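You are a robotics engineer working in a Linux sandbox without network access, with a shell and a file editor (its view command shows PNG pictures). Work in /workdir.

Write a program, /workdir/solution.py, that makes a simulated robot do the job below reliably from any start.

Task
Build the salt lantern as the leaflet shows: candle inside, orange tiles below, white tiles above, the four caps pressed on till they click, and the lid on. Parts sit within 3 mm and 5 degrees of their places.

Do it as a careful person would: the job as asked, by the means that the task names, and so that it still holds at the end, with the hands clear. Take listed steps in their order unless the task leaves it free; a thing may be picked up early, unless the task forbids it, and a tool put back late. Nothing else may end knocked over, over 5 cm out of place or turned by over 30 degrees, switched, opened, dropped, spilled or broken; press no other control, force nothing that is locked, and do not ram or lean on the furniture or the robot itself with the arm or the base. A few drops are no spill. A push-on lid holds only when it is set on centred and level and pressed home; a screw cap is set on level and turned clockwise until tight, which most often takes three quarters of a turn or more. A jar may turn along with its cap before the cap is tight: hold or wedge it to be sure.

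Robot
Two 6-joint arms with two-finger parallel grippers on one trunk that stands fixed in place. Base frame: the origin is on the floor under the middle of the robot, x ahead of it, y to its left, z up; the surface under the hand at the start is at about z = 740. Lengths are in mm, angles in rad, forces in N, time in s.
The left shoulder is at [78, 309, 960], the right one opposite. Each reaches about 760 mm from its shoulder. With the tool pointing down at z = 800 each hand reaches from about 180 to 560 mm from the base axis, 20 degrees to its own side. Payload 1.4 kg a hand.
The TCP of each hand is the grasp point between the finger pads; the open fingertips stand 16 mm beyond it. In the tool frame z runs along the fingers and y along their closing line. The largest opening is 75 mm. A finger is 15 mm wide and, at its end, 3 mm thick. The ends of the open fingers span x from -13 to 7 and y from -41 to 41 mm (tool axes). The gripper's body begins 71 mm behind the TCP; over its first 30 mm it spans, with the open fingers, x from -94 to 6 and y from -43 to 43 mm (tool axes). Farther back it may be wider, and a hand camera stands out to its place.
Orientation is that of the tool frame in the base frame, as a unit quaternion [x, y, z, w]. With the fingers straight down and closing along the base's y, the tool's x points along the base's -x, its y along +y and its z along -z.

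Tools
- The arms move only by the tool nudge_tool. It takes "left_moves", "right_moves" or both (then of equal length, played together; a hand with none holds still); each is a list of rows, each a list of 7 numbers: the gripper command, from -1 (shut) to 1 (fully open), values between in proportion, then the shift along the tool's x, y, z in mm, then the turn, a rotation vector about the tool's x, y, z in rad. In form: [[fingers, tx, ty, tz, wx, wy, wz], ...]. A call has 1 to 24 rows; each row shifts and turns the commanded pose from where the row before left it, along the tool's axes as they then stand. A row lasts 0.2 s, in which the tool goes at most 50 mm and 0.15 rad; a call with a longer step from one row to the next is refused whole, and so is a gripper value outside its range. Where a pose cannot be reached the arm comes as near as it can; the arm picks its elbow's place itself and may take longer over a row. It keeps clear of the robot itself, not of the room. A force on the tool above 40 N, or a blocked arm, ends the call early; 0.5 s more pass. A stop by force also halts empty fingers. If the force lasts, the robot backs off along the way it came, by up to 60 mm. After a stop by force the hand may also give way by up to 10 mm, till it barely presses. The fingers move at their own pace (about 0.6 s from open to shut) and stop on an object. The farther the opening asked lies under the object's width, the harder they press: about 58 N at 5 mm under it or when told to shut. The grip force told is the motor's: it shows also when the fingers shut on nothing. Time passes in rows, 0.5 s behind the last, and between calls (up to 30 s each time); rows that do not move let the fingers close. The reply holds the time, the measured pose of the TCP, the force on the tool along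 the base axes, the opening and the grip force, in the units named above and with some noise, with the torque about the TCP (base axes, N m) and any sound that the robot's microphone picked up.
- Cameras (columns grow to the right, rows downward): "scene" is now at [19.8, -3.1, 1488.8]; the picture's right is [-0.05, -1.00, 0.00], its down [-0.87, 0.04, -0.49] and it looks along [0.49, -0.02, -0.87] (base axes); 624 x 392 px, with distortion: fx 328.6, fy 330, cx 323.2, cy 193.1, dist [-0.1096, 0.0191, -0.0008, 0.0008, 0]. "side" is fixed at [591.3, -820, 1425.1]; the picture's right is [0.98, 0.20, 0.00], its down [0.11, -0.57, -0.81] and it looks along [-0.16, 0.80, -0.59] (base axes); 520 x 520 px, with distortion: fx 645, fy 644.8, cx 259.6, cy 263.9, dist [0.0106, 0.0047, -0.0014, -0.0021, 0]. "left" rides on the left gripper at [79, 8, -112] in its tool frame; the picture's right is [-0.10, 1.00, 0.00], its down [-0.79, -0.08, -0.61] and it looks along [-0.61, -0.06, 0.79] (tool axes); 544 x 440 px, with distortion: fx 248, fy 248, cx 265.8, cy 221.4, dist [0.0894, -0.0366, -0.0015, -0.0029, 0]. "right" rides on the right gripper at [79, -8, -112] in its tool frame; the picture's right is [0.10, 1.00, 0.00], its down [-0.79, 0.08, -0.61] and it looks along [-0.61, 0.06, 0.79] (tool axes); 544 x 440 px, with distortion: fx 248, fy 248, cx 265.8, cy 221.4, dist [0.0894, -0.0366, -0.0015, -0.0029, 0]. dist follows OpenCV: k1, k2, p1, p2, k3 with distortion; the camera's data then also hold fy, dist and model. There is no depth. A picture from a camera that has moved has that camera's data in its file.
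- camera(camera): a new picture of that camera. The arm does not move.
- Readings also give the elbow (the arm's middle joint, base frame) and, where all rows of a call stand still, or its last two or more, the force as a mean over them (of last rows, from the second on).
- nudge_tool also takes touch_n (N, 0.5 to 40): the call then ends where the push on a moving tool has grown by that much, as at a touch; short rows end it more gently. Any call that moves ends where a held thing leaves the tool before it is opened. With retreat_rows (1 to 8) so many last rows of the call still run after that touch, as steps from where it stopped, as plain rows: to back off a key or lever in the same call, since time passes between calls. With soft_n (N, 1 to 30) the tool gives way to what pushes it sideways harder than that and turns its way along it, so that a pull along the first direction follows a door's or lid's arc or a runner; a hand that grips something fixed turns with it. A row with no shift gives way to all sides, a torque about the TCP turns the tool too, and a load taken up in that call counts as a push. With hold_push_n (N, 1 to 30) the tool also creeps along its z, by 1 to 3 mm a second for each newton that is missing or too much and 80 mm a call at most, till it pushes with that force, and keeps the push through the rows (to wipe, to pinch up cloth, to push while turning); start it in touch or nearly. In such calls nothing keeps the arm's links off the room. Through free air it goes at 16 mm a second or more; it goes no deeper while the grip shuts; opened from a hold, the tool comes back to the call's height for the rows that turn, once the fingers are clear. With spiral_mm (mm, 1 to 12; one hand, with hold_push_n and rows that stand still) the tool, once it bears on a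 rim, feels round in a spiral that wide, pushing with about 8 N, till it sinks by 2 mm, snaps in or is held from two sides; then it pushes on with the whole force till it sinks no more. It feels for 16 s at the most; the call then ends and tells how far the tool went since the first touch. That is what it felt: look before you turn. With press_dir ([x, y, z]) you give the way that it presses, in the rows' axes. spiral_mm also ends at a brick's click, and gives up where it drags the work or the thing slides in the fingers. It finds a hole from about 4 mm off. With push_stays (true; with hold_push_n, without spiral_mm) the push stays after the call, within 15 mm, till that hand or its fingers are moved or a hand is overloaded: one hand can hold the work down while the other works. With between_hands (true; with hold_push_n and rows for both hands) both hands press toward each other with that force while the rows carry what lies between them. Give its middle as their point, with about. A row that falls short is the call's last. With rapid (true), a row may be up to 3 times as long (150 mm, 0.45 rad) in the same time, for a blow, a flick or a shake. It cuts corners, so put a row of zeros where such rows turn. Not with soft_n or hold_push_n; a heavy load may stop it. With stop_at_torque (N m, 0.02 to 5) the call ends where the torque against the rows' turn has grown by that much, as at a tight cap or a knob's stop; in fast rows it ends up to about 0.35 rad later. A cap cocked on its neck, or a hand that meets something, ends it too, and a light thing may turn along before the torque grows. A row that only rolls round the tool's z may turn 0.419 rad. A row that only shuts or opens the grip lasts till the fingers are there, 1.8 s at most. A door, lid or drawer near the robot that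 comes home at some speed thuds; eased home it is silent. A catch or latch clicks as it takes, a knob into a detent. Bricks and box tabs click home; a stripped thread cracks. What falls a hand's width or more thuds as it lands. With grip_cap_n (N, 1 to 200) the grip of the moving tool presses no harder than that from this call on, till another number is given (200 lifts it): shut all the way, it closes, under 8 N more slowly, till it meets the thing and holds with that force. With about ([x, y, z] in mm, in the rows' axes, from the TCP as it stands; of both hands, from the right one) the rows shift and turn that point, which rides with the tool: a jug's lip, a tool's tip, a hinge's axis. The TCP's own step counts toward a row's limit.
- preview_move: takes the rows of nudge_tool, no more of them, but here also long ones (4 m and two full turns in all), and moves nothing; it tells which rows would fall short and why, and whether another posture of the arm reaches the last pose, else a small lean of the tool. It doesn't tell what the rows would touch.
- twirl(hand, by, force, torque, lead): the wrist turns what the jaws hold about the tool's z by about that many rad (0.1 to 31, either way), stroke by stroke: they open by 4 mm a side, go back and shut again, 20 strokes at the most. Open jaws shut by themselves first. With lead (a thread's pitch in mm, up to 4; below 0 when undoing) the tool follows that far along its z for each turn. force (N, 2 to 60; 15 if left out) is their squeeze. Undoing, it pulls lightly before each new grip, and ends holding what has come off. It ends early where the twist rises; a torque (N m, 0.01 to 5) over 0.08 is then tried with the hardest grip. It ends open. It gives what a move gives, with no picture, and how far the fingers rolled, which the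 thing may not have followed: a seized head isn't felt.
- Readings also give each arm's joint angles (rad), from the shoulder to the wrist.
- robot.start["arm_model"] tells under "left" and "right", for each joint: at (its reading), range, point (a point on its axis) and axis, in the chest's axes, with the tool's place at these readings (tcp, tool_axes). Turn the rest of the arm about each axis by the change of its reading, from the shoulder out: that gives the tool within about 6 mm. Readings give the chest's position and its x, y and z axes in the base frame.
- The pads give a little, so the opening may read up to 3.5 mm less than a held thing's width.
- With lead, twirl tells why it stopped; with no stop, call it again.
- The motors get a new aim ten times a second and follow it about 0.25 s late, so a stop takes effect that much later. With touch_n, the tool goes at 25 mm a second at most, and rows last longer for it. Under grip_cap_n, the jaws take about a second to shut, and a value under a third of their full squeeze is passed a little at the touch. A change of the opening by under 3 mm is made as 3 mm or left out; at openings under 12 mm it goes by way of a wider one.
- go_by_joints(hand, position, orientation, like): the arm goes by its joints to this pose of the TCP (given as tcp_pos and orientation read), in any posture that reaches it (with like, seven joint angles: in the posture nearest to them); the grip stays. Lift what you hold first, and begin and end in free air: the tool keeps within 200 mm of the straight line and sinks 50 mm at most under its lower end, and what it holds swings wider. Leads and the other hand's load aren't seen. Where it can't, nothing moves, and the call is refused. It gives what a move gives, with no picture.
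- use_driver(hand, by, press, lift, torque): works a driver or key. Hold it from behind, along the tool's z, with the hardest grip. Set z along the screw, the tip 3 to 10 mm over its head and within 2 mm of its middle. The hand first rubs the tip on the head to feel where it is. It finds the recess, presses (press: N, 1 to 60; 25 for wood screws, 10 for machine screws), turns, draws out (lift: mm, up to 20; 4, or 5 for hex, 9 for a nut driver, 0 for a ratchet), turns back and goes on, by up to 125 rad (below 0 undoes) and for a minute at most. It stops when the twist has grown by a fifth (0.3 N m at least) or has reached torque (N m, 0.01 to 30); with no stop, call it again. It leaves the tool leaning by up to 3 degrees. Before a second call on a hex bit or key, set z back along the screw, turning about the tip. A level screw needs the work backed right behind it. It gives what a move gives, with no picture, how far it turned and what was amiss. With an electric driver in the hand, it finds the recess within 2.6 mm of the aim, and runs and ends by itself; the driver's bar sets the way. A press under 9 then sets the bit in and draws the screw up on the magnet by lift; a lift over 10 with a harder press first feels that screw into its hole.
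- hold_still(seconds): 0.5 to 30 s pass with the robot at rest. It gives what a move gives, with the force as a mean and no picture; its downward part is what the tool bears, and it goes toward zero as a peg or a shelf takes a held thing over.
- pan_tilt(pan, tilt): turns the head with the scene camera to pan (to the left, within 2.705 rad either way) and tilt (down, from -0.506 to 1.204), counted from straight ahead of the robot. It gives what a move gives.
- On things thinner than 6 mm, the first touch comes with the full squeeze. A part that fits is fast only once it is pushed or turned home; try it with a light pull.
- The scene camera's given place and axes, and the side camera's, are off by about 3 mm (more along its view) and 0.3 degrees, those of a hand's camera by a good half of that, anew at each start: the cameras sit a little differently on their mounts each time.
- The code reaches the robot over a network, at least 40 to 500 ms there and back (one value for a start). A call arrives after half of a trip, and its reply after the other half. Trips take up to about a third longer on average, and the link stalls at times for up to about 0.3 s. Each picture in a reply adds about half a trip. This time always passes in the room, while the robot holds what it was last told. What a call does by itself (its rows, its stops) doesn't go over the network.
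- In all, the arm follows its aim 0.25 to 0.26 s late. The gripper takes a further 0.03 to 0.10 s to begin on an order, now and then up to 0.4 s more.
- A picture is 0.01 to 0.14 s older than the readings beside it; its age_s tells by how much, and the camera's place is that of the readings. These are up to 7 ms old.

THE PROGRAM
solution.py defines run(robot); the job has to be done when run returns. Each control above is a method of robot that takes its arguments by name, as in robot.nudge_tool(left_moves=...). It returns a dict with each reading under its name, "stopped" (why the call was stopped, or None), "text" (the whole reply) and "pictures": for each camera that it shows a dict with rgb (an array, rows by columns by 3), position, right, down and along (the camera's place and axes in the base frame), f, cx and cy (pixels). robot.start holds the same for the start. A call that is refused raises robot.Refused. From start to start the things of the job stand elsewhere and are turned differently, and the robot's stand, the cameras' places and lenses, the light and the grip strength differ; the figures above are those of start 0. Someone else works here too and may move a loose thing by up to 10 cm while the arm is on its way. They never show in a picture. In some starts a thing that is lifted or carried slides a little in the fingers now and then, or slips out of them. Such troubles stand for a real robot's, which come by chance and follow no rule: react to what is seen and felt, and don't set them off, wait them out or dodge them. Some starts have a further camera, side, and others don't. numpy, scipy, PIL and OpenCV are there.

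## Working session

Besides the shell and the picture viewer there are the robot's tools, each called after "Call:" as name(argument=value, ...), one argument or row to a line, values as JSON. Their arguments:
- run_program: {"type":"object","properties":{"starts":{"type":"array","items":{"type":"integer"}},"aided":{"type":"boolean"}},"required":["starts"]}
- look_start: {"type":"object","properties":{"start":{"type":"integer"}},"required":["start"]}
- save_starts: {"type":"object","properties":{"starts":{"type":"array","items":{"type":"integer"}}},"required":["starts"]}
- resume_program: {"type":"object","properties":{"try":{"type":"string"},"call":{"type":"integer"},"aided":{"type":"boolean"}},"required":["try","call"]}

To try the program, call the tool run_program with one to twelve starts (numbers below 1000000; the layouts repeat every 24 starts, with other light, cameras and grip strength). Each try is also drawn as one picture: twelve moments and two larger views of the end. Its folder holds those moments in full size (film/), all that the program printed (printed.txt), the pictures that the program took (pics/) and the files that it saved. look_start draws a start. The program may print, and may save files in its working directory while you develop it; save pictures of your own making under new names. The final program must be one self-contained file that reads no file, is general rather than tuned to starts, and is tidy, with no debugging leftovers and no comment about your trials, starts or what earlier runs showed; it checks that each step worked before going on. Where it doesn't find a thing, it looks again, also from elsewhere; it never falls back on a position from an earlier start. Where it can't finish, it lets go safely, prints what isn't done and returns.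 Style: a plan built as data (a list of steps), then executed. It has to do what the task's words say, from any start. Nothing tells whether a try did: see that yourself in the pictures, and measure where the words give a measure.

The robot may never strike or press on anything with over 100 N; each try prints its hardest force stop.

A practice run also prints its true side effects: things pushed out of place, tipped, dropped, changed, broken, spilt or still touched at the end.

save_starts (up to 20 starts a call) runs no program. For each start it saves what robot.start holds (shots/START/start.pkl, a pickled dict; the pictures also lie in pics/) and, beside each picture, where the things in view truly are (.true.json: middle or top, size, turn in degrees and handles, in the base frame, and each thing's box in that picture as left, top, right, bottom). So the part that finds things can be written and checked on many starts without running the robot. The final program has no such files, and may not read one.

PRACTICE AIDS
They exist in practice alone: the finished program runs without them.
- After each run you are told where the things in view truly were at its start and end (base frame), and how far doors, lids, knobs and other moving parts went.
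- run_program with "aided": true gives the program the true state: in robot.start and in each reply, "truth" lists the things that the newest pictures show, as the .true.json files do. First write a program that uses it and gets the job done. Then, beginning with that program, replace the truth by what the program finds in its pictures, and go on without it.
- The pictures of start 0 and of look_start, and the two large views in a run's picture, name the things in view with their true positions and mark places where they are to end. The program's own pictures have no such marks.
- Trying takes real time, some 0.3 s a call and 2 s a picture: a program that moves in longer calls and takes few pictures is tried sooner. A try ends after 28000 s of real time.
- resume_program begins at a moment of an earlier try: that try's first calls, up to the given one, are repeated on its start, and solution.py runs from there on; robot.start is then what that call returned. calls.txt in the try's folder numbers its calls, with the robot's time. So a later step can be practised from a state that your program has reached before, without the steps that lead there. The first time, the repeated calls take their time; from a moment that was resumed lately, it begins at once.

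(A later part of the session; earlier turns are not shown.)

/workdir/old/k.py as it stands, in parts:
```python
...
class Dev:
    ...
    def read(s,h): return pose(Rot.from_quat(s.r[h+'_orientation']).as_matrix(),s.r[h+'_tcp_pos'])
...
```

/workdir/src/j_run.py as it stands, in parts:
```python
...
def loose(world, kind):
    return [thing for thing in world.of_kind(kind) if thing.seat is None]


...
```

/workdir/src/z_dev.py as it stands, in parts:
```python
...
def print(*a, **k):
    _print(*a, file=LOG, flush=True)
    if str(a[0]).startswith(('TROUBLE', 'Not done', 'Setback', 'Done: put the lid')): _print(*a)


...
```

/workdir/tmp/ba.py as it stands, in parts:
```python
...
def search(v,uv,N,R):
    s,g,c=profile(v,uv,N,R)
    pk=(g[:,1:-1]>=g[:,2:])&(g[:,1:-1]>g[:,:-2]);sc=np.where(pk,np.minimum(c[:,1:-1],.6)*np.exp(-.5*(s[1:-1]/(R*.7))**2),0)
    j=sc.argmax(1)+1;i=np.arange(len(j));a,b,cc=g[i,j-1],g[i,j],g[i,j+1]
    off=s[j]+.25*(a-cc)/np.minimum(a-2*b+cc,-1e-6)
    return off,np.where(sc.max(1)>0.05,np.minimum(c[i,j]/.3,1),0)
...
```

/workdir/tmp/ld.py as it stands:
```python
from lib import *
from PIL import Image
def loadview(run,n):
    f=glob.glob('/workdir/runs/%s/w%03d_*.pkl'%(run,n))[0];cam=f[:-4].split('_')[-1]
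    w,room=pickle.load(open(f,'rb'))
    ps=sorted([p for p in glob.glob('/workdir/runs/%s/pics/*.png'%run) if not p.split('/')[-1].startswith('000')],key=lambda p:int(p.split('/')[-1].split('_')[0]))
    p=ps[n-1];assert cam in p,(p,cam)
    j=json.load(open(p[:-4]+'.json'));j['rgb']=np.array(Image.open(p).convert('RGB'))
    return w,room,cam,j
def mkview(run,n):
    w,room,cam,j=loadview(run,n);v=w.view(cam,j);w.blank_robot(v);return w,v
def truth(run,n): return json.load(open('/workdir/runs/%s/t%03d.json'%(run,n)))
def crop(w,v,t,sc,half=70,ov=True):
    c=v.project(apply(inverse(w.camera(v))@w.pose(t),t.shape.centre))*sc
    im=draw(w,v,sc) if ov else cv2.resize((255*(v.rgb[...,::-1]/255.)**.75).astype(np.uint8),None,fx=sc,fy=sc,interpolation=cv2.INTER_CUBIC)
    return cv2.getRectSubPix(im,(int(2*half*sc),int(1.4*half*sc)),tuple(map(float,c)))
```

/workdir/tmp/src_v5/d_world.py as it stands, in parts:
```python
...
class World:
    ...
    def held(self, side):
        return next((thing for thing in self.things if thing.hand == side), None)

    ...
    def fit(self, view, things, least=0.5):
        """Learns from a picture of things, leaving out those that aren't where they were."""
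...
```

```bash
cd /workdir && grep -H "(held) MOVED" runs/02[1-5]_*/log.txt | python3 -c "
import sys,re
n=0
for l in sys.stdin:
    d=[float(x) for x in re.search(r' d\[(.*?)\]',l).group(1).split()]
    n+=1
    if max(abs(d[3]),abs(d[4]))>1.2: print(l.replace('runs/','').replace('_start','_').replace('/log.txt:     ','').strip()[:170])
print(n)"; cd tmp; cat > t48.py <<'E'
from ld import *
ims=[]
for n in (40,43,44,45):
    w,v=mkview('025_start128',n); w.fit(v,[t for t in w.things if not t.hand])
    t=w.held('left') or loose(w,'post')[0]
    ims.append(np.vstack([crop(w,v,t,2.2,90,False),crop(w,v,t,2.2,90)]))
cv2.imwrite('m.png',np.hstack(ims))
E
python3 t48.py
```

```text
021_104 candle(held) MOVED fit 0.93/59 (7.1:0.6 s1.5) d[-2.3 1.5 1.9 1.5 2.2 0.0] TRUE [-8.9 0.1 -2.7] tilt 1/2.7 was 6.3:1.6
021_106 orange tile(held) MOVED fit 0.97/95 (4.9:0.1 s1.7) d[-1.8 -0.2 -2.8 -0.2 2.3 -0.0] TRUE [1.7 -0.2 0.7] tilt 2/2.3 was 3.3:1.7
022_102 candle(held) MOVED fit 0.95/65 (7.7:0.4 s1.5) d[0.6 -1.1 1.1 -3.1 -1.8 0.0] TRUE [3.4 -6.3 -0.4] tilt 1/3.2 was 5.7:0.8
022_102 cap(held) MOVED fit 0.88/25 (2.5:0.3 s1.3) d[-0.3 -0.8 2.1 -1.4 0.1 0.3]  was 0.7:2.5
022_107 candle(held) MOVED fit 0.96/56 (6.9:0.3 s1.6) d[-1.6 1.7 0.9 2.8 2.5 0.1] TRUE [6.7 5.4 -1.8] tilt 1/3.6 was 6.1:1.3
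022_107 cap(held) MOVED fit 0.71/26 (2.3:1.0 s1.5) d[-0.2 -0.1 0.4 0.1 -3.7 -0.2]  was 1.1:1.5
022_113 post(held) MOVED fit 0.68/95 (2.3:3.0 s3.3) d[-5.6 1.4 1.3 0.9 3.0 0.1]  was 0.6:5.1
022_113 post(held) MOVED fit 0.97/104 (6.0:0.3 s3.5) d[0.0 -0.0 2.1 2.0 -0.0 -0.1] TRUE [-12.2 0.5 0.1] tilt 1/1.8 was 4.1:1.0
023_112 candle(held) MOVED fit 0.77/68 (6.3:1.8 s2.2) d[2.1 -1.0 -0.2 -1.8 -3.4 0.0] TRUE [2.7 4.0 -1.0] tilt 1/4.6 was 5.4:2.5
023_112 cap(held) MOVED fit 0.87/21 (2.5:0.4 s2.4) d[2.5 0.7 -1.1 -2.8 7.6 1.5] TRUE [9.8 15.9 0.9] tilt 179/8.3 was 0.9:1.9
023_112 cap(held) MOVED fit 0.82/23 (1.8:0.6 s1.5) d[-1.7 -0.4 3.0 -2.0 8.4 0.1] TRUE [7.7 4.2 0.6] tilt 179/9.9 was 1.0:1.9
023_112 cap(held) MOVED fit 0.65/37 (2.3:1.6 s3.3) d[-8.5 -4.9 -11.1 -10.7 19.0 -0.3] TRUE [9.9 3.6 11.8] tilt 89/20.8 was 1.1:2.9
023_112 cap(held) MOVED fit 0.70/32 (2.9:1.3 s1.4) d[-2.4 -1.1 0.3 -4.4 7.3 0.0] TRUE [2.2 13.9 14.0] tilt 75/9.0 was 1.2:2.5
023_113 candle(held) MOVED fit 0.84/72 (7.8:1.4 s2.1) d[1.9 -2.4 0.6 -1.8 -1.2 0.1] TRUE [-15.1 -2.6 -0.3] tilt 1/1.9 was 6.5:2.8
023_113 frame(held) MOVED fit 0.55/344 (6.1:7.4 s5.5) d[7.2 -0.1 -8.6 -2.1 -22.5 0.7] TRUE [-11.8 -0.8 2.3] tilt 23/22.1 was 1.3:11.2
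023_113 frame(held) MOVED fit 0.93/258 (11.5:1.0 s7.3) d[-0.5 -6.3 -8.8 -22.6 2.7 -1.0] TRUE [-10.7 1.9 -1.1] tilt 36/35.5 was 1.5:10.7
024_112 candle(held) MOVED fit 0.87/65 (7.4:1.1 s1.6) d[-1.5 1.6 0.9 2.5 2.6 0.1] TRUE [3.9 3.9 -1.3] tilt 1/3.7 was 6.3:1.9
024_112 cap(held) MOVED fit 0.98/23 (2.9:0.1 s1.4) d[2.4 0.6 1.7 1.0 -1.4 0.4]  was 0.2:2.4
024_114 post(held) MOVED fit 0.96/137 (7.6:0.4 s3.1) d[-0.0 -0.5 -20.4 -0.4 2.6 0.0] TRUE [4.4 -4.2 -0.7] tilt 1/3.1 was 2.2:2.6
024_114 lid(held) MOVED fit 0.84/122 (5.4:1.0 s3.0) d[-1.3 1.2 -1.8 4.9 4.7 -0.2] TRUE [3.2 4.8 1.0] tilt 6/6.7 was 3.3:5.3
024_115 candle(held) MOVED fit 0.91/67 (8.0:0.8 s1.8) d[-1.3 1.4 -2.0 2.7 2.5 -0.0] TRUE [-0.7 -3.8 -0.8] tilt 2/4.0 was 3.9:4.8
024_115 white tile(held) MOVED fit 0.86/95 (3.5:0.4 s2.7) d[-2.0 -0.1 -2.1 -0.4 4.5 0.2] TRUE [2.9 -2.5 -0.8] tilt 3/4.0 was 2.3:1.5
024_117 candle(held) MOVED fit 0.93/68 (8.2:0.6 s1.6) d[-1.5 1.0 0.9 1.9 2.8 0.0] TRUE [3.3 8.2 -1.6] tilt 2/3.8 was 7.0:1.9
024_117 orange tile(held) MOVED fit 0.82/109 (4.2:0.7 s2.3) d[15.1 0.6 6.6 0.5 -21.2 0.1] TRUE [10.1 13.3 -4.3] tilt 1/21.1 was 4.0:2.2
024_118 cap(held) MOVED fit 0.89/25 (2.7:0.4 s1.3) d[0.1 -0.5 0.9 -7.3 2.1 0.3]  was 0.5:2.2
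024_119 white tile(held) MOVED fit 0.83/91 (3.6:0.5 s2.2) d[-1.8 -0.1 -2.2 -0.1 2.3 0.1] TRUE [-12.4 0.2 0.1] tilt 2/2.0 was 2.3:1.4
024_121 candle(held) MOVED fit 0.92/66 (7.8:0.8 s3.0) d[0.1 0.0 1.2 -0.9 -2.2 0.1] TRUE [-0.4 0.2 -1.6] tilt 0/2.3 was 6.3:2.2
024_121 candle(held) MOVED fit 0.91/66 (7.8:0.8 s2.1) d[-1.7 0.2 0.6 1.0 3.4 0.1] TRUE [0.8 1.1 -2.0] tilt 2/3.3 was 6.7:1.9
024_124 post(held) MOVED fit 0.93/101 (4.6:0.4 s1.4) d[-3.7 -0.1 1.0 -0.1 2.9 -0.1] TRUE [-9.1 3.8 1.0] tilt 1/3.3 was 4.1:1.6
025_117 candle(held) MOVED fit 0.88/68 (7.6:1.1 s3.6) d[-0.5 0.3 0.5 1.4 2.4 0.0] TRUE [2.9 8.9 -0.5] tilt 1/3.1 was 6.8:2.1
025_118 white tile(held) MOVED fit 0.91/88 (4.7:0.4 s1.6) d[1.8 0.2 -2.0 0.3 -2.6 -0.1] TRUE [8.0 0.0 0.5] tilt 2/2.5 was 2.9:1.8
025_125 lid(held) MOVED fit 0.88/93 (8.3:0.6 s1.3) d[-0.3 0.3 -0.5 2.0 2.0 -0.0] TRUE [7.8 7.2 0.3] tilt 3/2.8 was 4.6:4.5
025_126 candle(held) MOVED fit 0.92/64 (7.4:0.6 s1.0) d[0.5 -0.9 0.7 -1.9 -1.0 0.0] TRUE [6.4 -7.5 -0.5] tilt 1/2.0 was 6.4:1.5
025_128 post(held) MOVED fit 0.74/169 (5.3:2.5 s1.7) d[-0.3 -5.9 -1.0 -3.6 0.2 0.0] TRUE [-11.0 5.5 -0.2] tilt 0/2.9 was 4.0:3.2
025_128 post(held) MOVED fit 0.78/220 (6.7:2.7 s1.8) d[-0.7 0.8 -1.4 1.3 0.3 0.1] TRUE [-11.0 4.8 -0.5] tilt 1/1.0 was 4.4:4.7
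025_128 cap(held) MOVED fit 0.95/21 (2.6:0.1 s2.3) d[2.2 0.1 -0.8 0.2 4.7 -0.1] TRUE [-14.1 2.1 0.7] tilt 0/4.8 was 1.4:0.9
025_130 orange tile(held) MOVED fit 0.94/79 (4.5:0.3 s3.1) d[0.3 0.4 -4.1 0.2 1.6 -0.1] TRUE [3.7 1.6 -1.7] tilt 1/1.8 was 2.2:2.0
025_130 lid(held) MOVED fit 0.83/93 (8.0:0.8 s1.2) d[0.1 -0.2 -0.9 1.5 1.5 -0.1] TRUE [2.5 2.7 0.9] tilt 1/1.3 was 4.5:4.3
025_131 white tile(held) MOVED fit 0.95/90 (4.9:0.5 s3.3) d[-1.0 1.6 -10.7 1.5 0.8 -0.3] TRUE [17.7 11.8 0.2] tilt 1/1.2 was 2.1:1.9
025_131 white tile(held) MOVED fit 0.98/91 (5.2:0.1 s1.4) d[3.1 -0.1 -1.4 -0.1 -3.0 0.1] TRUE [10.8 10.1 1.8] tilt 3/3.2 was 4.3:0.8
025_133 orange tile(held) MOVED fit 0.95/105 (5.2:0.3 s3.3) d[-4.4 0.2 -4.9 0.4 5.1 0.2] TRUE [-5.9 -10.0 0.4] tilt 4/4.5 was 2.8:2.0
025_133 orange tile(held) MOVED fit 0.97/95 (5.1:0.1 s2.2) d[2.1 -0.5 -2.5 -0.4 -2.4 -0.1] TRUE [-6.0 -7.8 0.6] tilt 2/2.0 was 2.9:2.3
025_133 white tile(held) MOVED fit 0.91/111 (4.4:0.4 s2.6) d[-2.7 0.2 -12.6 0.5 2.0 0.3] TRUE [-12.2 -7.1 -1.5] tilt 1/1.7 was 2.3:1.7
89
```

View /workdir/tmp/m.png

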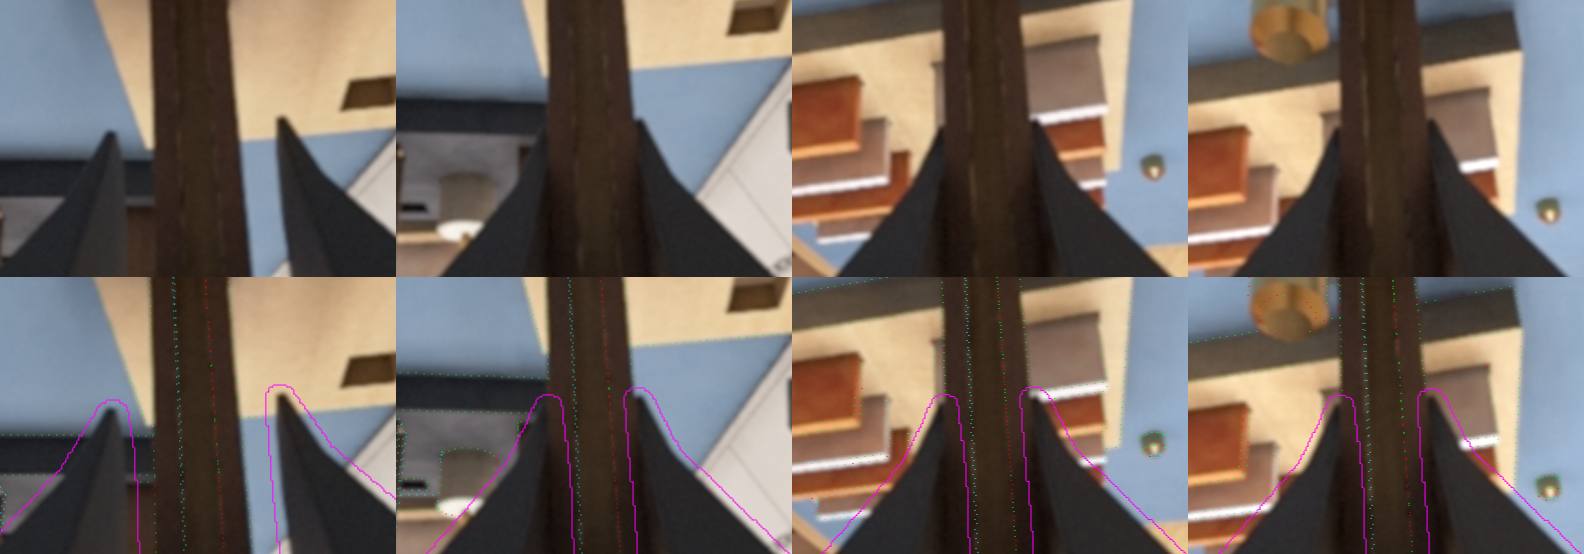

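```bash
cd /workdir && cat > tmp/t49.py <<'E'
import glob,re,collections
rows=collections.defaultdict(list)
for f in sorted(glob.glob('/workdir/runs/02[1-9]_*/log.txt')):
    k=0;prev=None;touched=False
    for l in open(f):
        if l.startswith('== take'): k=0;prev=None;touched=False
        if 'creep' in l and '(0, 0' in l: touched=True
        if '(held)' in l:
            k+=1
            m=re.search(r'tilt (\d+)/([\d.]+)',l)
            if not m: continue
            kind=l.split('(held)')[0].split()[-1]; ph='touched' if touched else {1:'grip',2:'lift',3:'travel'}.get(k,'hover')
            d=[float(x) for x in re.search(r' d\[(.*?)\]',l).group(1).split()]
            rows[kind,ph].append((int(m.group(1)),float(m.group(2)),max(abs(d[3]),abs(d[4])),f.split('/')[-2]))
for key,v in sorted(rows.items()):
    sw=[(a,b,r[:3]+r[-3:]) for a,b,d,r in v if d>1.2]
    bad=[(a,b,r[:3]+r[-3:]) for a,b,d,r in v if d<=1.2 and abs(a-b)>1.9 and a<20]
    print(key,len(v),'swung',' '.join('%d/%.1f'%s[:2] for s in sw),'| off',len(bad),' '.join(sorted(set(b[2] for b in bad))))
E
python3 tmp/t49.py; sed -n 8,47p runs/025_start117/log.txt | grep -v "^    v" | cut -c1-150
```

```text
('candle', 'grip') 37 swung 0/1.2 | off 0 
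('candle', 'hover') 35 swung  | off 4 022102 023112 025117 025127
('candle', 'lift') 37 swung 1/3.2 1/1.9 0/2.3 1/3.1 1/2.0 | off 0 
('candle', 'touched') 55 swung 2/4.1 | off 8 023113 025126
('candle', 'travel') 35 swung 1/2.7 1/3.6 1/4.6 1/3.7 2/4.0 2/3.8 2/3.3 | off 2 022102 025127
('cap', 'grip') 33 swung  | off 0 
('cap', 'hover') 30 swung  | off 1 025128
('cap', 'lift') 32 swung 179/8.3 89/20.8 | off 0 
('cap', 'touched') 3 swung 179/9.9 | off 0 
('cap', 'travel') 30 swung 75/9.0 0/4.8 | off 0 
('frame', 'grip') 34 swung  | off 0 
('frame', 'hover') 31 swung  | off 0 
('frame', 'lift') 33 swung 23/22.1 36/35.5 | off 0 
('frame', 'travel') 31 swung  | off 0 
('lid', 'grip') 29 swung  | off 0 
('lid', 'hover') 28 swung  | off 0 
('lid', 'lift') 29 swung  | off 0 
('lid', 'travel') 28 swung 6/6.7 3/2.8 1/1.3 | off 0 
('post', 'grip') 135 swung  | off 0 
('post', 'hover') 137 swung  | off 2 024114 024124
('post', 'lift') 135 swung 1/1.8 1/3.1 | off 0 
('post', 'touched') 92 swung 2/1.6 | off 4 024124 025128
('post', 'travel') 134 swung 1/3.3 0/2.9 1/1.0 | off 1 024114
('tile', 'grip') 261 swung  | off 0 
('tile', 'hover') 257 swung  | off 1 025134
('tile', 'lift') 260 swung 1/1.2 1/1.7 | off 1 025134
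('tile', 'touched') 116 swung 3/3.2 2/1.8 | off 3 025131
('tile', 'travel') 257 swung 2/2.3 3/4.0 1/21.1 2/2.0 2/2.5 1/1.8 4/4.5 2/2.0 | off 1 025134
== take candle [575.2 -62.0 771.0] right tilt 30 head 60 w38 cost 0.0 pinch [0.0 0.0 30.0] -> [432.5 -51.1 790.5] tilt 30 head -31 move 1 t=60
      candle steady fit 0.83/92 (8.0:1.9 s4.2) d[-0.4 1.5 0.1 -0.0 -0.0 0.7] TRUE [1.6 7.7 -0.1] tilt 0/0.0
    c33 creep err [-3.1 0.3 -4.3]  F [0.8 0.9 -0.7] 
      candle steady fit 0.73/97 (6.8:3.1 s2.2) d[-0.4 0.3 0.0 -0.0 -0.0 -0.1] TRUE [2.3 8.7 -0.1] tilt 0/0.0
    c35 creep err [-0.7 -0.4 -1.8]  F [-1.0 0.0 -0.9] 
    c36 creep err [0.4 -0.7 -1.1]  F [0.4 0.1 0.0] 
    c37 creep err [0.2 0.1 0.1]  F [2.2 0.4 0.1] 
      candle steady fit 0.84/98 (7.9:2.1 s1.6) d[-0.1 0.1 0.0 -0.0 -0.0 -0.1] TRUE [2.6 8.9 -0.1] tilt 0/0.0
    c39 grip 0 -> 36.7, tool moved [-0.1 -0.1 2.0]
      candle(held) steady fit 0.86/68 (7.3:1.4 s1.9) d[-0.2 -0.0 0.5 -0.4 -0.0 0.5] TRUE [2.5 8.9 -0.3] tilt 0/0.3
    c41 creep err [0.4 -1.1 -1.9] miss [142.2 -10.3 -6.0 0.3 -0.0 91.4] F [-0.8 -0.2 -0.5] 
      candle(held) MOVED fit 0.88/68 (7.6:1.1 s3.6) d[-0.5 0.3 0.5 1.4 2.4 0.0] TRUE [2.9 8.9 -0.5] tilt 1/3.1 was 6.8:2.1
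      candle(held) steady fit 0.85/68 (7.3:1.4 s1.1) d[-0.2 0.1 0.2 -0.0 -0.1 -0.0] TRUE [2.8 9.3 -0.9] tilt 3/1.3
    c48 creep err [-0.5 -0.9 1.2] miss [-0.4 -0.9 13.2 -0.0 -0.0 0.1] F [-0.1 -1.0 -0.3] 
      candle(held) steady fit 0.86/68 (7.4:1.2 s0.4) d[-0.0 0.0 0.0 -0.0 0.0 0.0] TRUE [2.5 9.6 -0.9] tilt 3/0.2
    c50 creep err [0.7 -0.3 -0.9] miss [0.5 -0.2 11.1 0.1 0.2 0.1] F [0.1 -0.7 0.0] 
    c51 creep err [-1.4 0.3 -2.6] miss [-1.7 0.4 0.8 0.1 0.4 0.3] F [-0.2 -0.1 3.8] (0, 0, -5)
    c52 creep err [-0.3 -0.1 3.7] miss [-0.1 -0.2 1.7 -0.1 -0.2 0.2] F [0.2 0.3 3.7] 
    c53 creep err [-1.0 0.3 1.3] miss [-1.2 0.4 0.2 0.1 0.4 0.2] F [-0.2 -0.3 6.1] (0, 0, -6)
    c54 creep err [-1.7 0.5 -0.3] miss [-2.2 0.7 -1.3 0.2 0.8 0.3] F [0.1 0.0 10.3] (0, 0, -11)
    c55 creep err [-2.8 1.2 -1.3] miss [-3.4 1.3 -2.4 0.2 0.9 0.2] F [-1.4 -0.2 13.5] (0, 0, -15)
    c56 creep err [-2.9 -0.1 -2.4] miss [-3.6 0.3 -3.5 0.5 1.1 0.3] F [0.2 -0.5 18.1] (0, 0, -19)
    c57 creep err [-4.0 0.2 -3.7] miss [-5.0 0.4 -4.8 0.3 1.5 0.5] F [-0.5 -1.1 20.5] (0, 0, -23)
    c58 creep err [-0.6 0.1 1.1] miss [-0.6 0.2 1.1 0.0 0.0 0.2] F [0.8 0.7 2.9] (0, 0, -2)
    c59 grip 64 -> 63.7, tool moved [0.2 -0.4 -0.3]
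    c60 creep err [-0.5 -1.1 -3.6]  F [2.0 0.8 0.1] 
      candle MOVED fit 0.95/79 (7.6:0.6 s2.1) d[-0.2 0.1 1.4 -0.6 -2.0 0.3] TRUE [3.2 9.1 -0.8] tilt 1/2.1 was 5.7:2.1
   LOOK CLOSER candle call 62
   EXAMINE candle [427.1 -56.6 790.4] v16..18 seats 1 -> [425.6 -58.1 792.6] lean 2 yaw -59  TRUE batter [3.4 11.1 -1.6] tilt 1 yaw 99.0
```

```bash
cd /workdir && sed -n 303,420p runs/025_start125/log.txt | grep -v "^    v" | cut -c1-150 | sed 's/orange tile//; s/creep err \[[^]]*\]//' | awk 'NR<32 || NR>84'; cat > tmp/pecks.py <<'E'
import glob,re,sys,collections
n=collections.defaultdict(list)
for f in sorted(glob.glob('/workdir/runs/%s_*/log.txt'%sys.argv[1])):
    cur=None
    for i,l in enumerate(open(f)):
        if l.startswith('== take'): cur=[0,f.split('start')[1][:-8],i+1]; n[l[8:].split(' [')[0]].append(cur)
        if cur and re.search(r'\(0, 0, -(1.5|5|3)\)',l): cur[0]+=1
for k,v in n.items(): print(k,sorted(collections.Counter(c[0] for c in v).items()),[tuple(c) for c in v if c[0]>3])
E
python3 tmp/pecks.py '02[45]'
```

```text
== take  [337.2 -191.8 777.2] right tilt 25 head -2 w7 cost 3.1 pinch [0.0 0.0 45.0] -> [422.5 -100.1 793.1] tilt 25 head -1 move 8 t=528
       steady fit 0.86/91 (4.7:0.8 s0.7) d[-0.0 0.0 0.0 -0.0 -0.0 0.0] TRUE [9.9 3.9 -0.3] tilt 0/0.4
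    c309   F [-0.7 0.7 0.5] 
       MOVED fit 0.93/83 (4.3:0.3 s0.6) d[-0.6 -0.1 -0.0 -0.1 -0.0 -0.4] TRUE [9.2 3.8 -0.3] tilt 0/0.3 was 3.6:1.2
    c311   F [0.0 0.0 -0.1] 
       steady fit 0.87/89 (4.2:0.8 s1.0) d[0.1 -0.0 -0.0 -0.0 0.0 -0.0] TRUE [9.3 3.8 -0.2] tilt 0/0.3
    c313 grip 0 -> 6.8, tool moved [0.1 -0.4 -0.0]
      (held) steady fit 0.74/41 (2.4:0.8 s0.9) d[-0.1 -0.3 -0.0 -0.3 0.1 -0.1] TRUE [9.5 3.7 0.8] tilt 0/0.1
    c315  miss [83.4 93.8 -1.1 0.2 -0.4 -1.3] F [0.3 1.1 -1.0] 
      (held) MOVED fit 0.94/84 (4.5:0.3 s2.7) d[-1.0 -1.0 -1.1 -0.7 0.1 0.9] TRUE [8.0 2.6 1.1] tilt 0/0.7 was 3.1:0.6
      (held) steady fit 0.87/83 (4.0:0.8 s1.9) d[-0.3 -0.1 -1.1 0.0 -0.4 0.0] TRUE [5.5 5.2 1.8] tilt 1/0.6
    c321  miss [0.1 0.0 108.3 0.1 0.1 -0.1] F [0.6 0.6 -1.0] 
      (held) steady fit 0.90/75 (4.0:0.5 s1.5) d[-0.2 -0.1 -0.2 0.1 0.0 0.1] TRUE [5.7 5.0 2.0] tilt 1/0.1
    c323  miss [1.1 0.3 102.4 -0.0 -0.1 0.3] F [-0.3 -0.1 1.3] (0, 0, -1.5)
    c324  miss [1.3 -0.3 109.2 -0.0 -0.0 0.0] F [0.2 0.1 -0.4] 
      (held) steady fit 0.89/75 (3.9:0.7 s1.0) d[-0.1 -0.0 -0.3 0.0 -0.1 0.1] TRUE [5.0 4.8 3.0] tilt 1/0.2
    c326  miss [0.2 0.8 108.1 0.1 0.1 0.1] F [0.7 0.5 -0.1] 
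    c327  miss [-0.2 -0.8 109.0 0.1 0.0 0.0] F [0.9 0.6 -0.3] 
    c328  miss [-0.3 0.2 102.7 -0.0 -0.0 0.2] F [0.7 -0.1 3.2] (0, 0, -1.5)
    c329  miss [0.7 0.7 109.3 0.1 -0.2 -0.2] F [-0.2 -0.1 -0.6] 
      (held) steady fit 0.86/76 (3.8:0.7 s0.8) d[-0.1 -0.0 -0.1 0.0 0.0 0.1] TRUE [5.1 4.7 3.0] tilt 1/0.2
    c331  miss [1.6 -0.5 102.1 -0.0 -0.1 0.3] F [1.2 -0.5 2.2] (0, 0, -1.5)
    c332  miss [-0.9 0.3 108.4 0.1 -0.1 -0.1] F [0.4 0.8 0.6] 
      (held) steady fit 0.78/76 (3.6:1.0 s0.5) d[-0.0 -0.0 -0.1 0.0 -0.0 0.0] TRUE [4.8 5.1 2.8] tilt 1/0.2
    c334  miss [0.7 0.2 101.9 -0.0 -0.5 0.3] F [0.5 -0.3 1.5] (0, 0, -1.5)
    c335  miss [-0.8 0.8 112.2 -0.1 0.1 -0.2] F [0.3 0.7 -0.1] 
      (held) steady fit 0.89/84 (4.3:0.6 s0.7) d[-0.1 0.0 -0.7 0.1 -0.4 0.0] TRUE [4.8 4.2 3.9] tilt 1/0.7
    c339  miss [0.5 2.0 107.7 0.2 -0.4 0.0] F [-0.2 0.9 -1.2] 
      (held) steady fit 0.93/80 (4.1:0.3 s0.7) d[0.0 -0.0 0.1 0.1 0.0 0.1] TRUE [5.4 4.3 3.2] tilt 1/0.4
    c341  miss [-0.1 0.4 107.6 0.2 -0.2 0.1] F [0.3 0.9 -1.0] 
    c342  miss [-1.1 -0.3 109.4 -0.2 0.1 0.1] F [-0.8 -0.5 -0.8] 
    c398  miss [-0.3 -0.8 75.7 -0.1 0.2 0.1] F [0.8 1.2 -1.1] 
    c399  miss [0.1 -1.3 60.7 -0.1 0.1 -0.0] F [-0.8 -0.2 -0.5] 
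    c400  miss [0.2 -1.1 47.2 -0.2 0.2 0.1] F [-0.1 0.0 -0.9] 
    c401  miss [-0.5 -1.2 33.3 -0.2 0.1 0.4] F [-0.4 -0.6 -1.0] 
    c402  miss [-1.3 -0.9 24.6 -0.3 0.5 0.3] F [0.4 0.4 -0.5] 
    c403 grip 22 -> 22.0, tool moved [0.1 -0.0 -0.0]
    c404   F [2.0 0.2 0.1] 
       MOVED fit 0.87/15 (1.5:0.2 s3.7) d[0.1 2.8 13.7 -2.7 0.0 -1.9] TRUE [6.9 10.1 -13.8] tilt 0/2.7
   LOOK CLOSER  call 406
candle [(0, 3), (1, 14), (2, 1), (4, 6), (5, 2), (7, 2)] [(5, '116', 8), (4, '119', 22), (7, '120', 30), (5, '124', 8), (4, '118', 8), (7, '125', 8), (4, '126', 8), (4, '127', 8), (4, '129', 8), (4, '132', 8)]
post [(1, 75), (2, 12), (3, 2), (4, 2), (5, 2), (7, 2), (10, 1), (16, 1)] [(5, '119', 150), (10, '121', 118), (7, '124', 151), (4, '118', 54), (5, '125', 78), (4, '127', 116), (16, '128', 133), (7, '132', 128)]
orange tile [(0, 2), (1, 83), (2, 13), (16, 1)] [(16, '125', 303)]
white tile [(0, 1), (1, 79), (2, 5), (3, 2), (4, 7), (7, 1), (12, 2)] [(4, '114', 301), (4, '114', 397), (12, '117', 419), (4, '120', 414), (4, '121', 352), (4, '121', 449), (7, '117', 459), (4, '125', 517), (4, '126', 330), (12, '131', 340)]
frame [(0, 3), (1, 23)] []
cap [(0, 10), (1, 90), (2, 1)] []
lid [(0, 2), (1, 22)] []
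```

```bash
cd /workdir && cat > tmp/pk.py <<'E'
import sys,re
for a in sys.argv[1:]:
    run,ln=a.split(':'); L=open('/workdir/runs/%s/log.txt'%run.replace('_','_start')).read().split('\n')[int(ln)-1:]
    print(a,L[0][8:150]); out=[];tr=''
    for l in L[1:]:
        if l.startswith('=='): break
        m=re.search(r'TRUE (?:\w+ )?(\[.*?\]) tilt (\S+)',l)
        if m:
            t=m.group(1)+m.group(2)
            if 'MOVED' in l or 'held' not in l and out: out.append('%s%s'%('M' if 'MOVED' in l else '',t))
            tr=t
        if re.search(r'\(0, 0, -(1.5|5|3)\)',l): out.append((tr+' ' if len([o for o in out if '<' in o])%4==0 else '')+'<%s>'%' '.join(re.search(r'miss \[(.*?)\]',l).group(1).split()[:3]))
    print('   ',' '.join(out))
E
python3 tmp/pk.py 025_125:303 025_131:340 024_117:419 024_121:118 024_124:151 025_132:128 025_125:8 024_120:30
```

```text
025_125:303 orange tile [337.2 -191.8 777.2] right tilt 25 head -2 w7 cost 3.1 pinch [0.0 0.0 45.0] -> [422.5 -100.1 793.1] tilt 25 head -1 move 8 t=528
    M[9.2 3.8 -0.3]0/0.3 [9.3 3.8 -0.2]0/0.3 M[8.0 2.6 1.1]0/0.7 [5.7 5.0 2.0]1/0.1 <1.1 0.3 102.4> <-0.3 0.2 102.7> <1.6 -0.5 102.1> <0.7 0.2 101.9> [5.4 4.3 3.2]1/0.4 <2.3 0.7 101.8> <3.1 1.4 102.1> <-3.3 0.7 102.2> <0.3 -1.1 102.0> [5.5 4.8 3.5]1/0.1 <0.0 1.0 102.4> <1.4 1.0 102.0> <3.9 0.6 102.2> <-3.2 1.1 102.0> [5.0 4.7 3.1]1/0.0 <0.5 1.2 101.9> <1.2 1.6 102.0> <5.8 -1.1 102.2> <-1.6 1.1 96.4> M[6.9 10.1 -13.8]0/2.7 [6.9 5.8 -0.1]0
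025_131:340 white tile [451.5 -408.3 777.3] right tilt 30 head 1 w7 cost 0.0 pinch [0.0 -0.0 45.0] -> [418.2 -204.5 845.0] tilt 30 head -2 move 11 t=599
    M[17.7 11.8 0.2]1/1.2 [12.0 10.1 0.4]1/0.2 <-0.7 0.8 50.6> M[9.5 9.9 -0.6]3/0.5 <-1.4 0.3 51.5> <1.3 -0.8 50.8> <-1.6 -0.3 50.8> M[10.8 10.1 1.8]3/3.2 [10.1 10.1 1.0]1/0.3 <-0.9 0.2 51.3> <1.2 0.4 50.9> <-2.9 0.1 50.6> <0.5 -0.2 50.8> [10.1 10.1 1.0]2/0.2 <0.6 1.2 50.6> <-1.0 0.0 51.4> <2.6 0.1 51.2> <1.0 0.2 42.6> [11.5 10.6 -0.2]0/0.6
024_117:419 white tile [446.5 -308.4 777.3] right tilt 30 head 5 w7 cost 0.0 pinch [0.0 -0.0 45.0] -> [426.3 -108.8 844.9] tilt 30 head -2 move 13 t=977
    M[2.8 14.4 1.2]0/1.1 [3.4 14.1 1.0]1/0.0 <-0.1 0.9 51.5> <0.6 1.0 51.4> <1.0 -1.0 51.3> <-1.0 0.9 51.6> [2.9 13.2 0.7]1/0.2 <0.3 0.3 51.5> <3.1 -0.1 51.1> <-3.2 0.6 50.9> <-0.1 -0.3 51.5> [2.7 13.5 0.6]2/0.3 <0.3 0.8 51.1> <0.2 -0.5 51.7> <2.9 -0.5 51.7> <-0.6 0.6 41.6> [4.3 15.1 0.0]0/0.3
024_121:118 post [605.0 78.5 822.0] left tilt 55 head -10 w21 cost 1.7 pinch [0.0 0.0 80.0] -> [525.7 -95.9 824.0] tilt 55 head -90 move 5 t=252
    M[-0.7 1.9 -0.0]0/0.5 [1.9 1.8 -0.2]0/0.2 <-0.5 -2.0 11.4> <1.1 -3.3 11.3> <1.7 -2.3 11.5> <-1.1 -2.6 11.5> [1.5 2.1 0.1]0/0.1 <-0.1 -2.3 11.5> <3.9 -2.9 10.6> <-1.2 -4.0 11.1> <2.3 -4.6 11.3> [1.5 2.5 0.4]1/0.3 <2.9 -0.1 10.8> <1.2 -0.9 4.1> [1.7 2.1 -0.0]0/0.1
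024_124:151 post [532.0 103.1 822.2] left tilt 40 head -92 w21 cost 0.4 pinch [0.0 0.0 80.0] -> [441.8 -147.5 824.0] tilt 40 head -90 move 4 t=291
    [-9.1 3.9 -0.0]0/0.3 <2.9 -0.3 12.2> <1.8 -0.2 12.3> <1.0 0.7 11.7> <2.9 -1.7 11.5> [-8.0 3.8 -0.2]1/0.4 <2.3 -2.2 11.6> <0.3 2.9 12.0> <-1.2 -1.3 3.9> [-7.6 2.0 0.0]0/0.2
025_132:128 post [587.4 182.9 821.9] left tilt 50 head 1 w21 cost 1.2 pinch [0.0 0.0 80.0] -> [525.7 -86.3 824.0] tilt 50 head -89 move 4 t=224
    [1.8 -7.4 0.6]0/0.4 <1.0 -2.3 11.4> <1.2 -3.5 11.4> <1.4 -3.1 10.8> <-1.0 -2.8 11.1> [2.0 -7.9 0.2]1/0.3 <1.3 -1.3 10.8> <2.6 -2.3 11.7> <-1.4 0.9 0.3> [0.9 -7.2 -0.0]0/0.1
025_125:8 candle [381.6 411.2 771.1] left tilt 30 head -60 w38 cost 0.0 pinch [0.0 0.0 30.0] -> [430.4 -41.8 790.5] tilt 30 head -45 move 1 t=48
    [-2.9 -3.3 -0.9]2/0.2 <-0.7 1.9 6.5> <-1.4 2.2 6.2> <-1.6 3.0 6.3> <-1.1 2.0 6.0> [-2.6 -3.2 -0.8]1/0.3 <-2.5 1.1 6.5> <-3.7 4.0 6.6> <0.6 0.4 -0.2> [-2.6 -3.5 -0.1]1/0.4
024_120:30 candle [576.0 345.8 771.0] left tilt 30 head -60 w38 cost 0.0 pinch [0.0 -0.0 30.0] -> [482.5 -47.0 790.5] tilt 30 head -60 move 2 t=95
    [-1.1 -1.8 -0.2]2/0.3 <-1.0 2.5 6.5> <-1.5 1.9 6.3> <-3.3 3.2 6.3> <-1.5 1.2 6.6> [-1.4 -2.0 0.0]1/0.1 <-0.8 1.8 6.7> <-1.3 4.3 6.9> <-0.3 -0.3 -0.1> [-1.0 -2.6 0.3]1/0.3
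```

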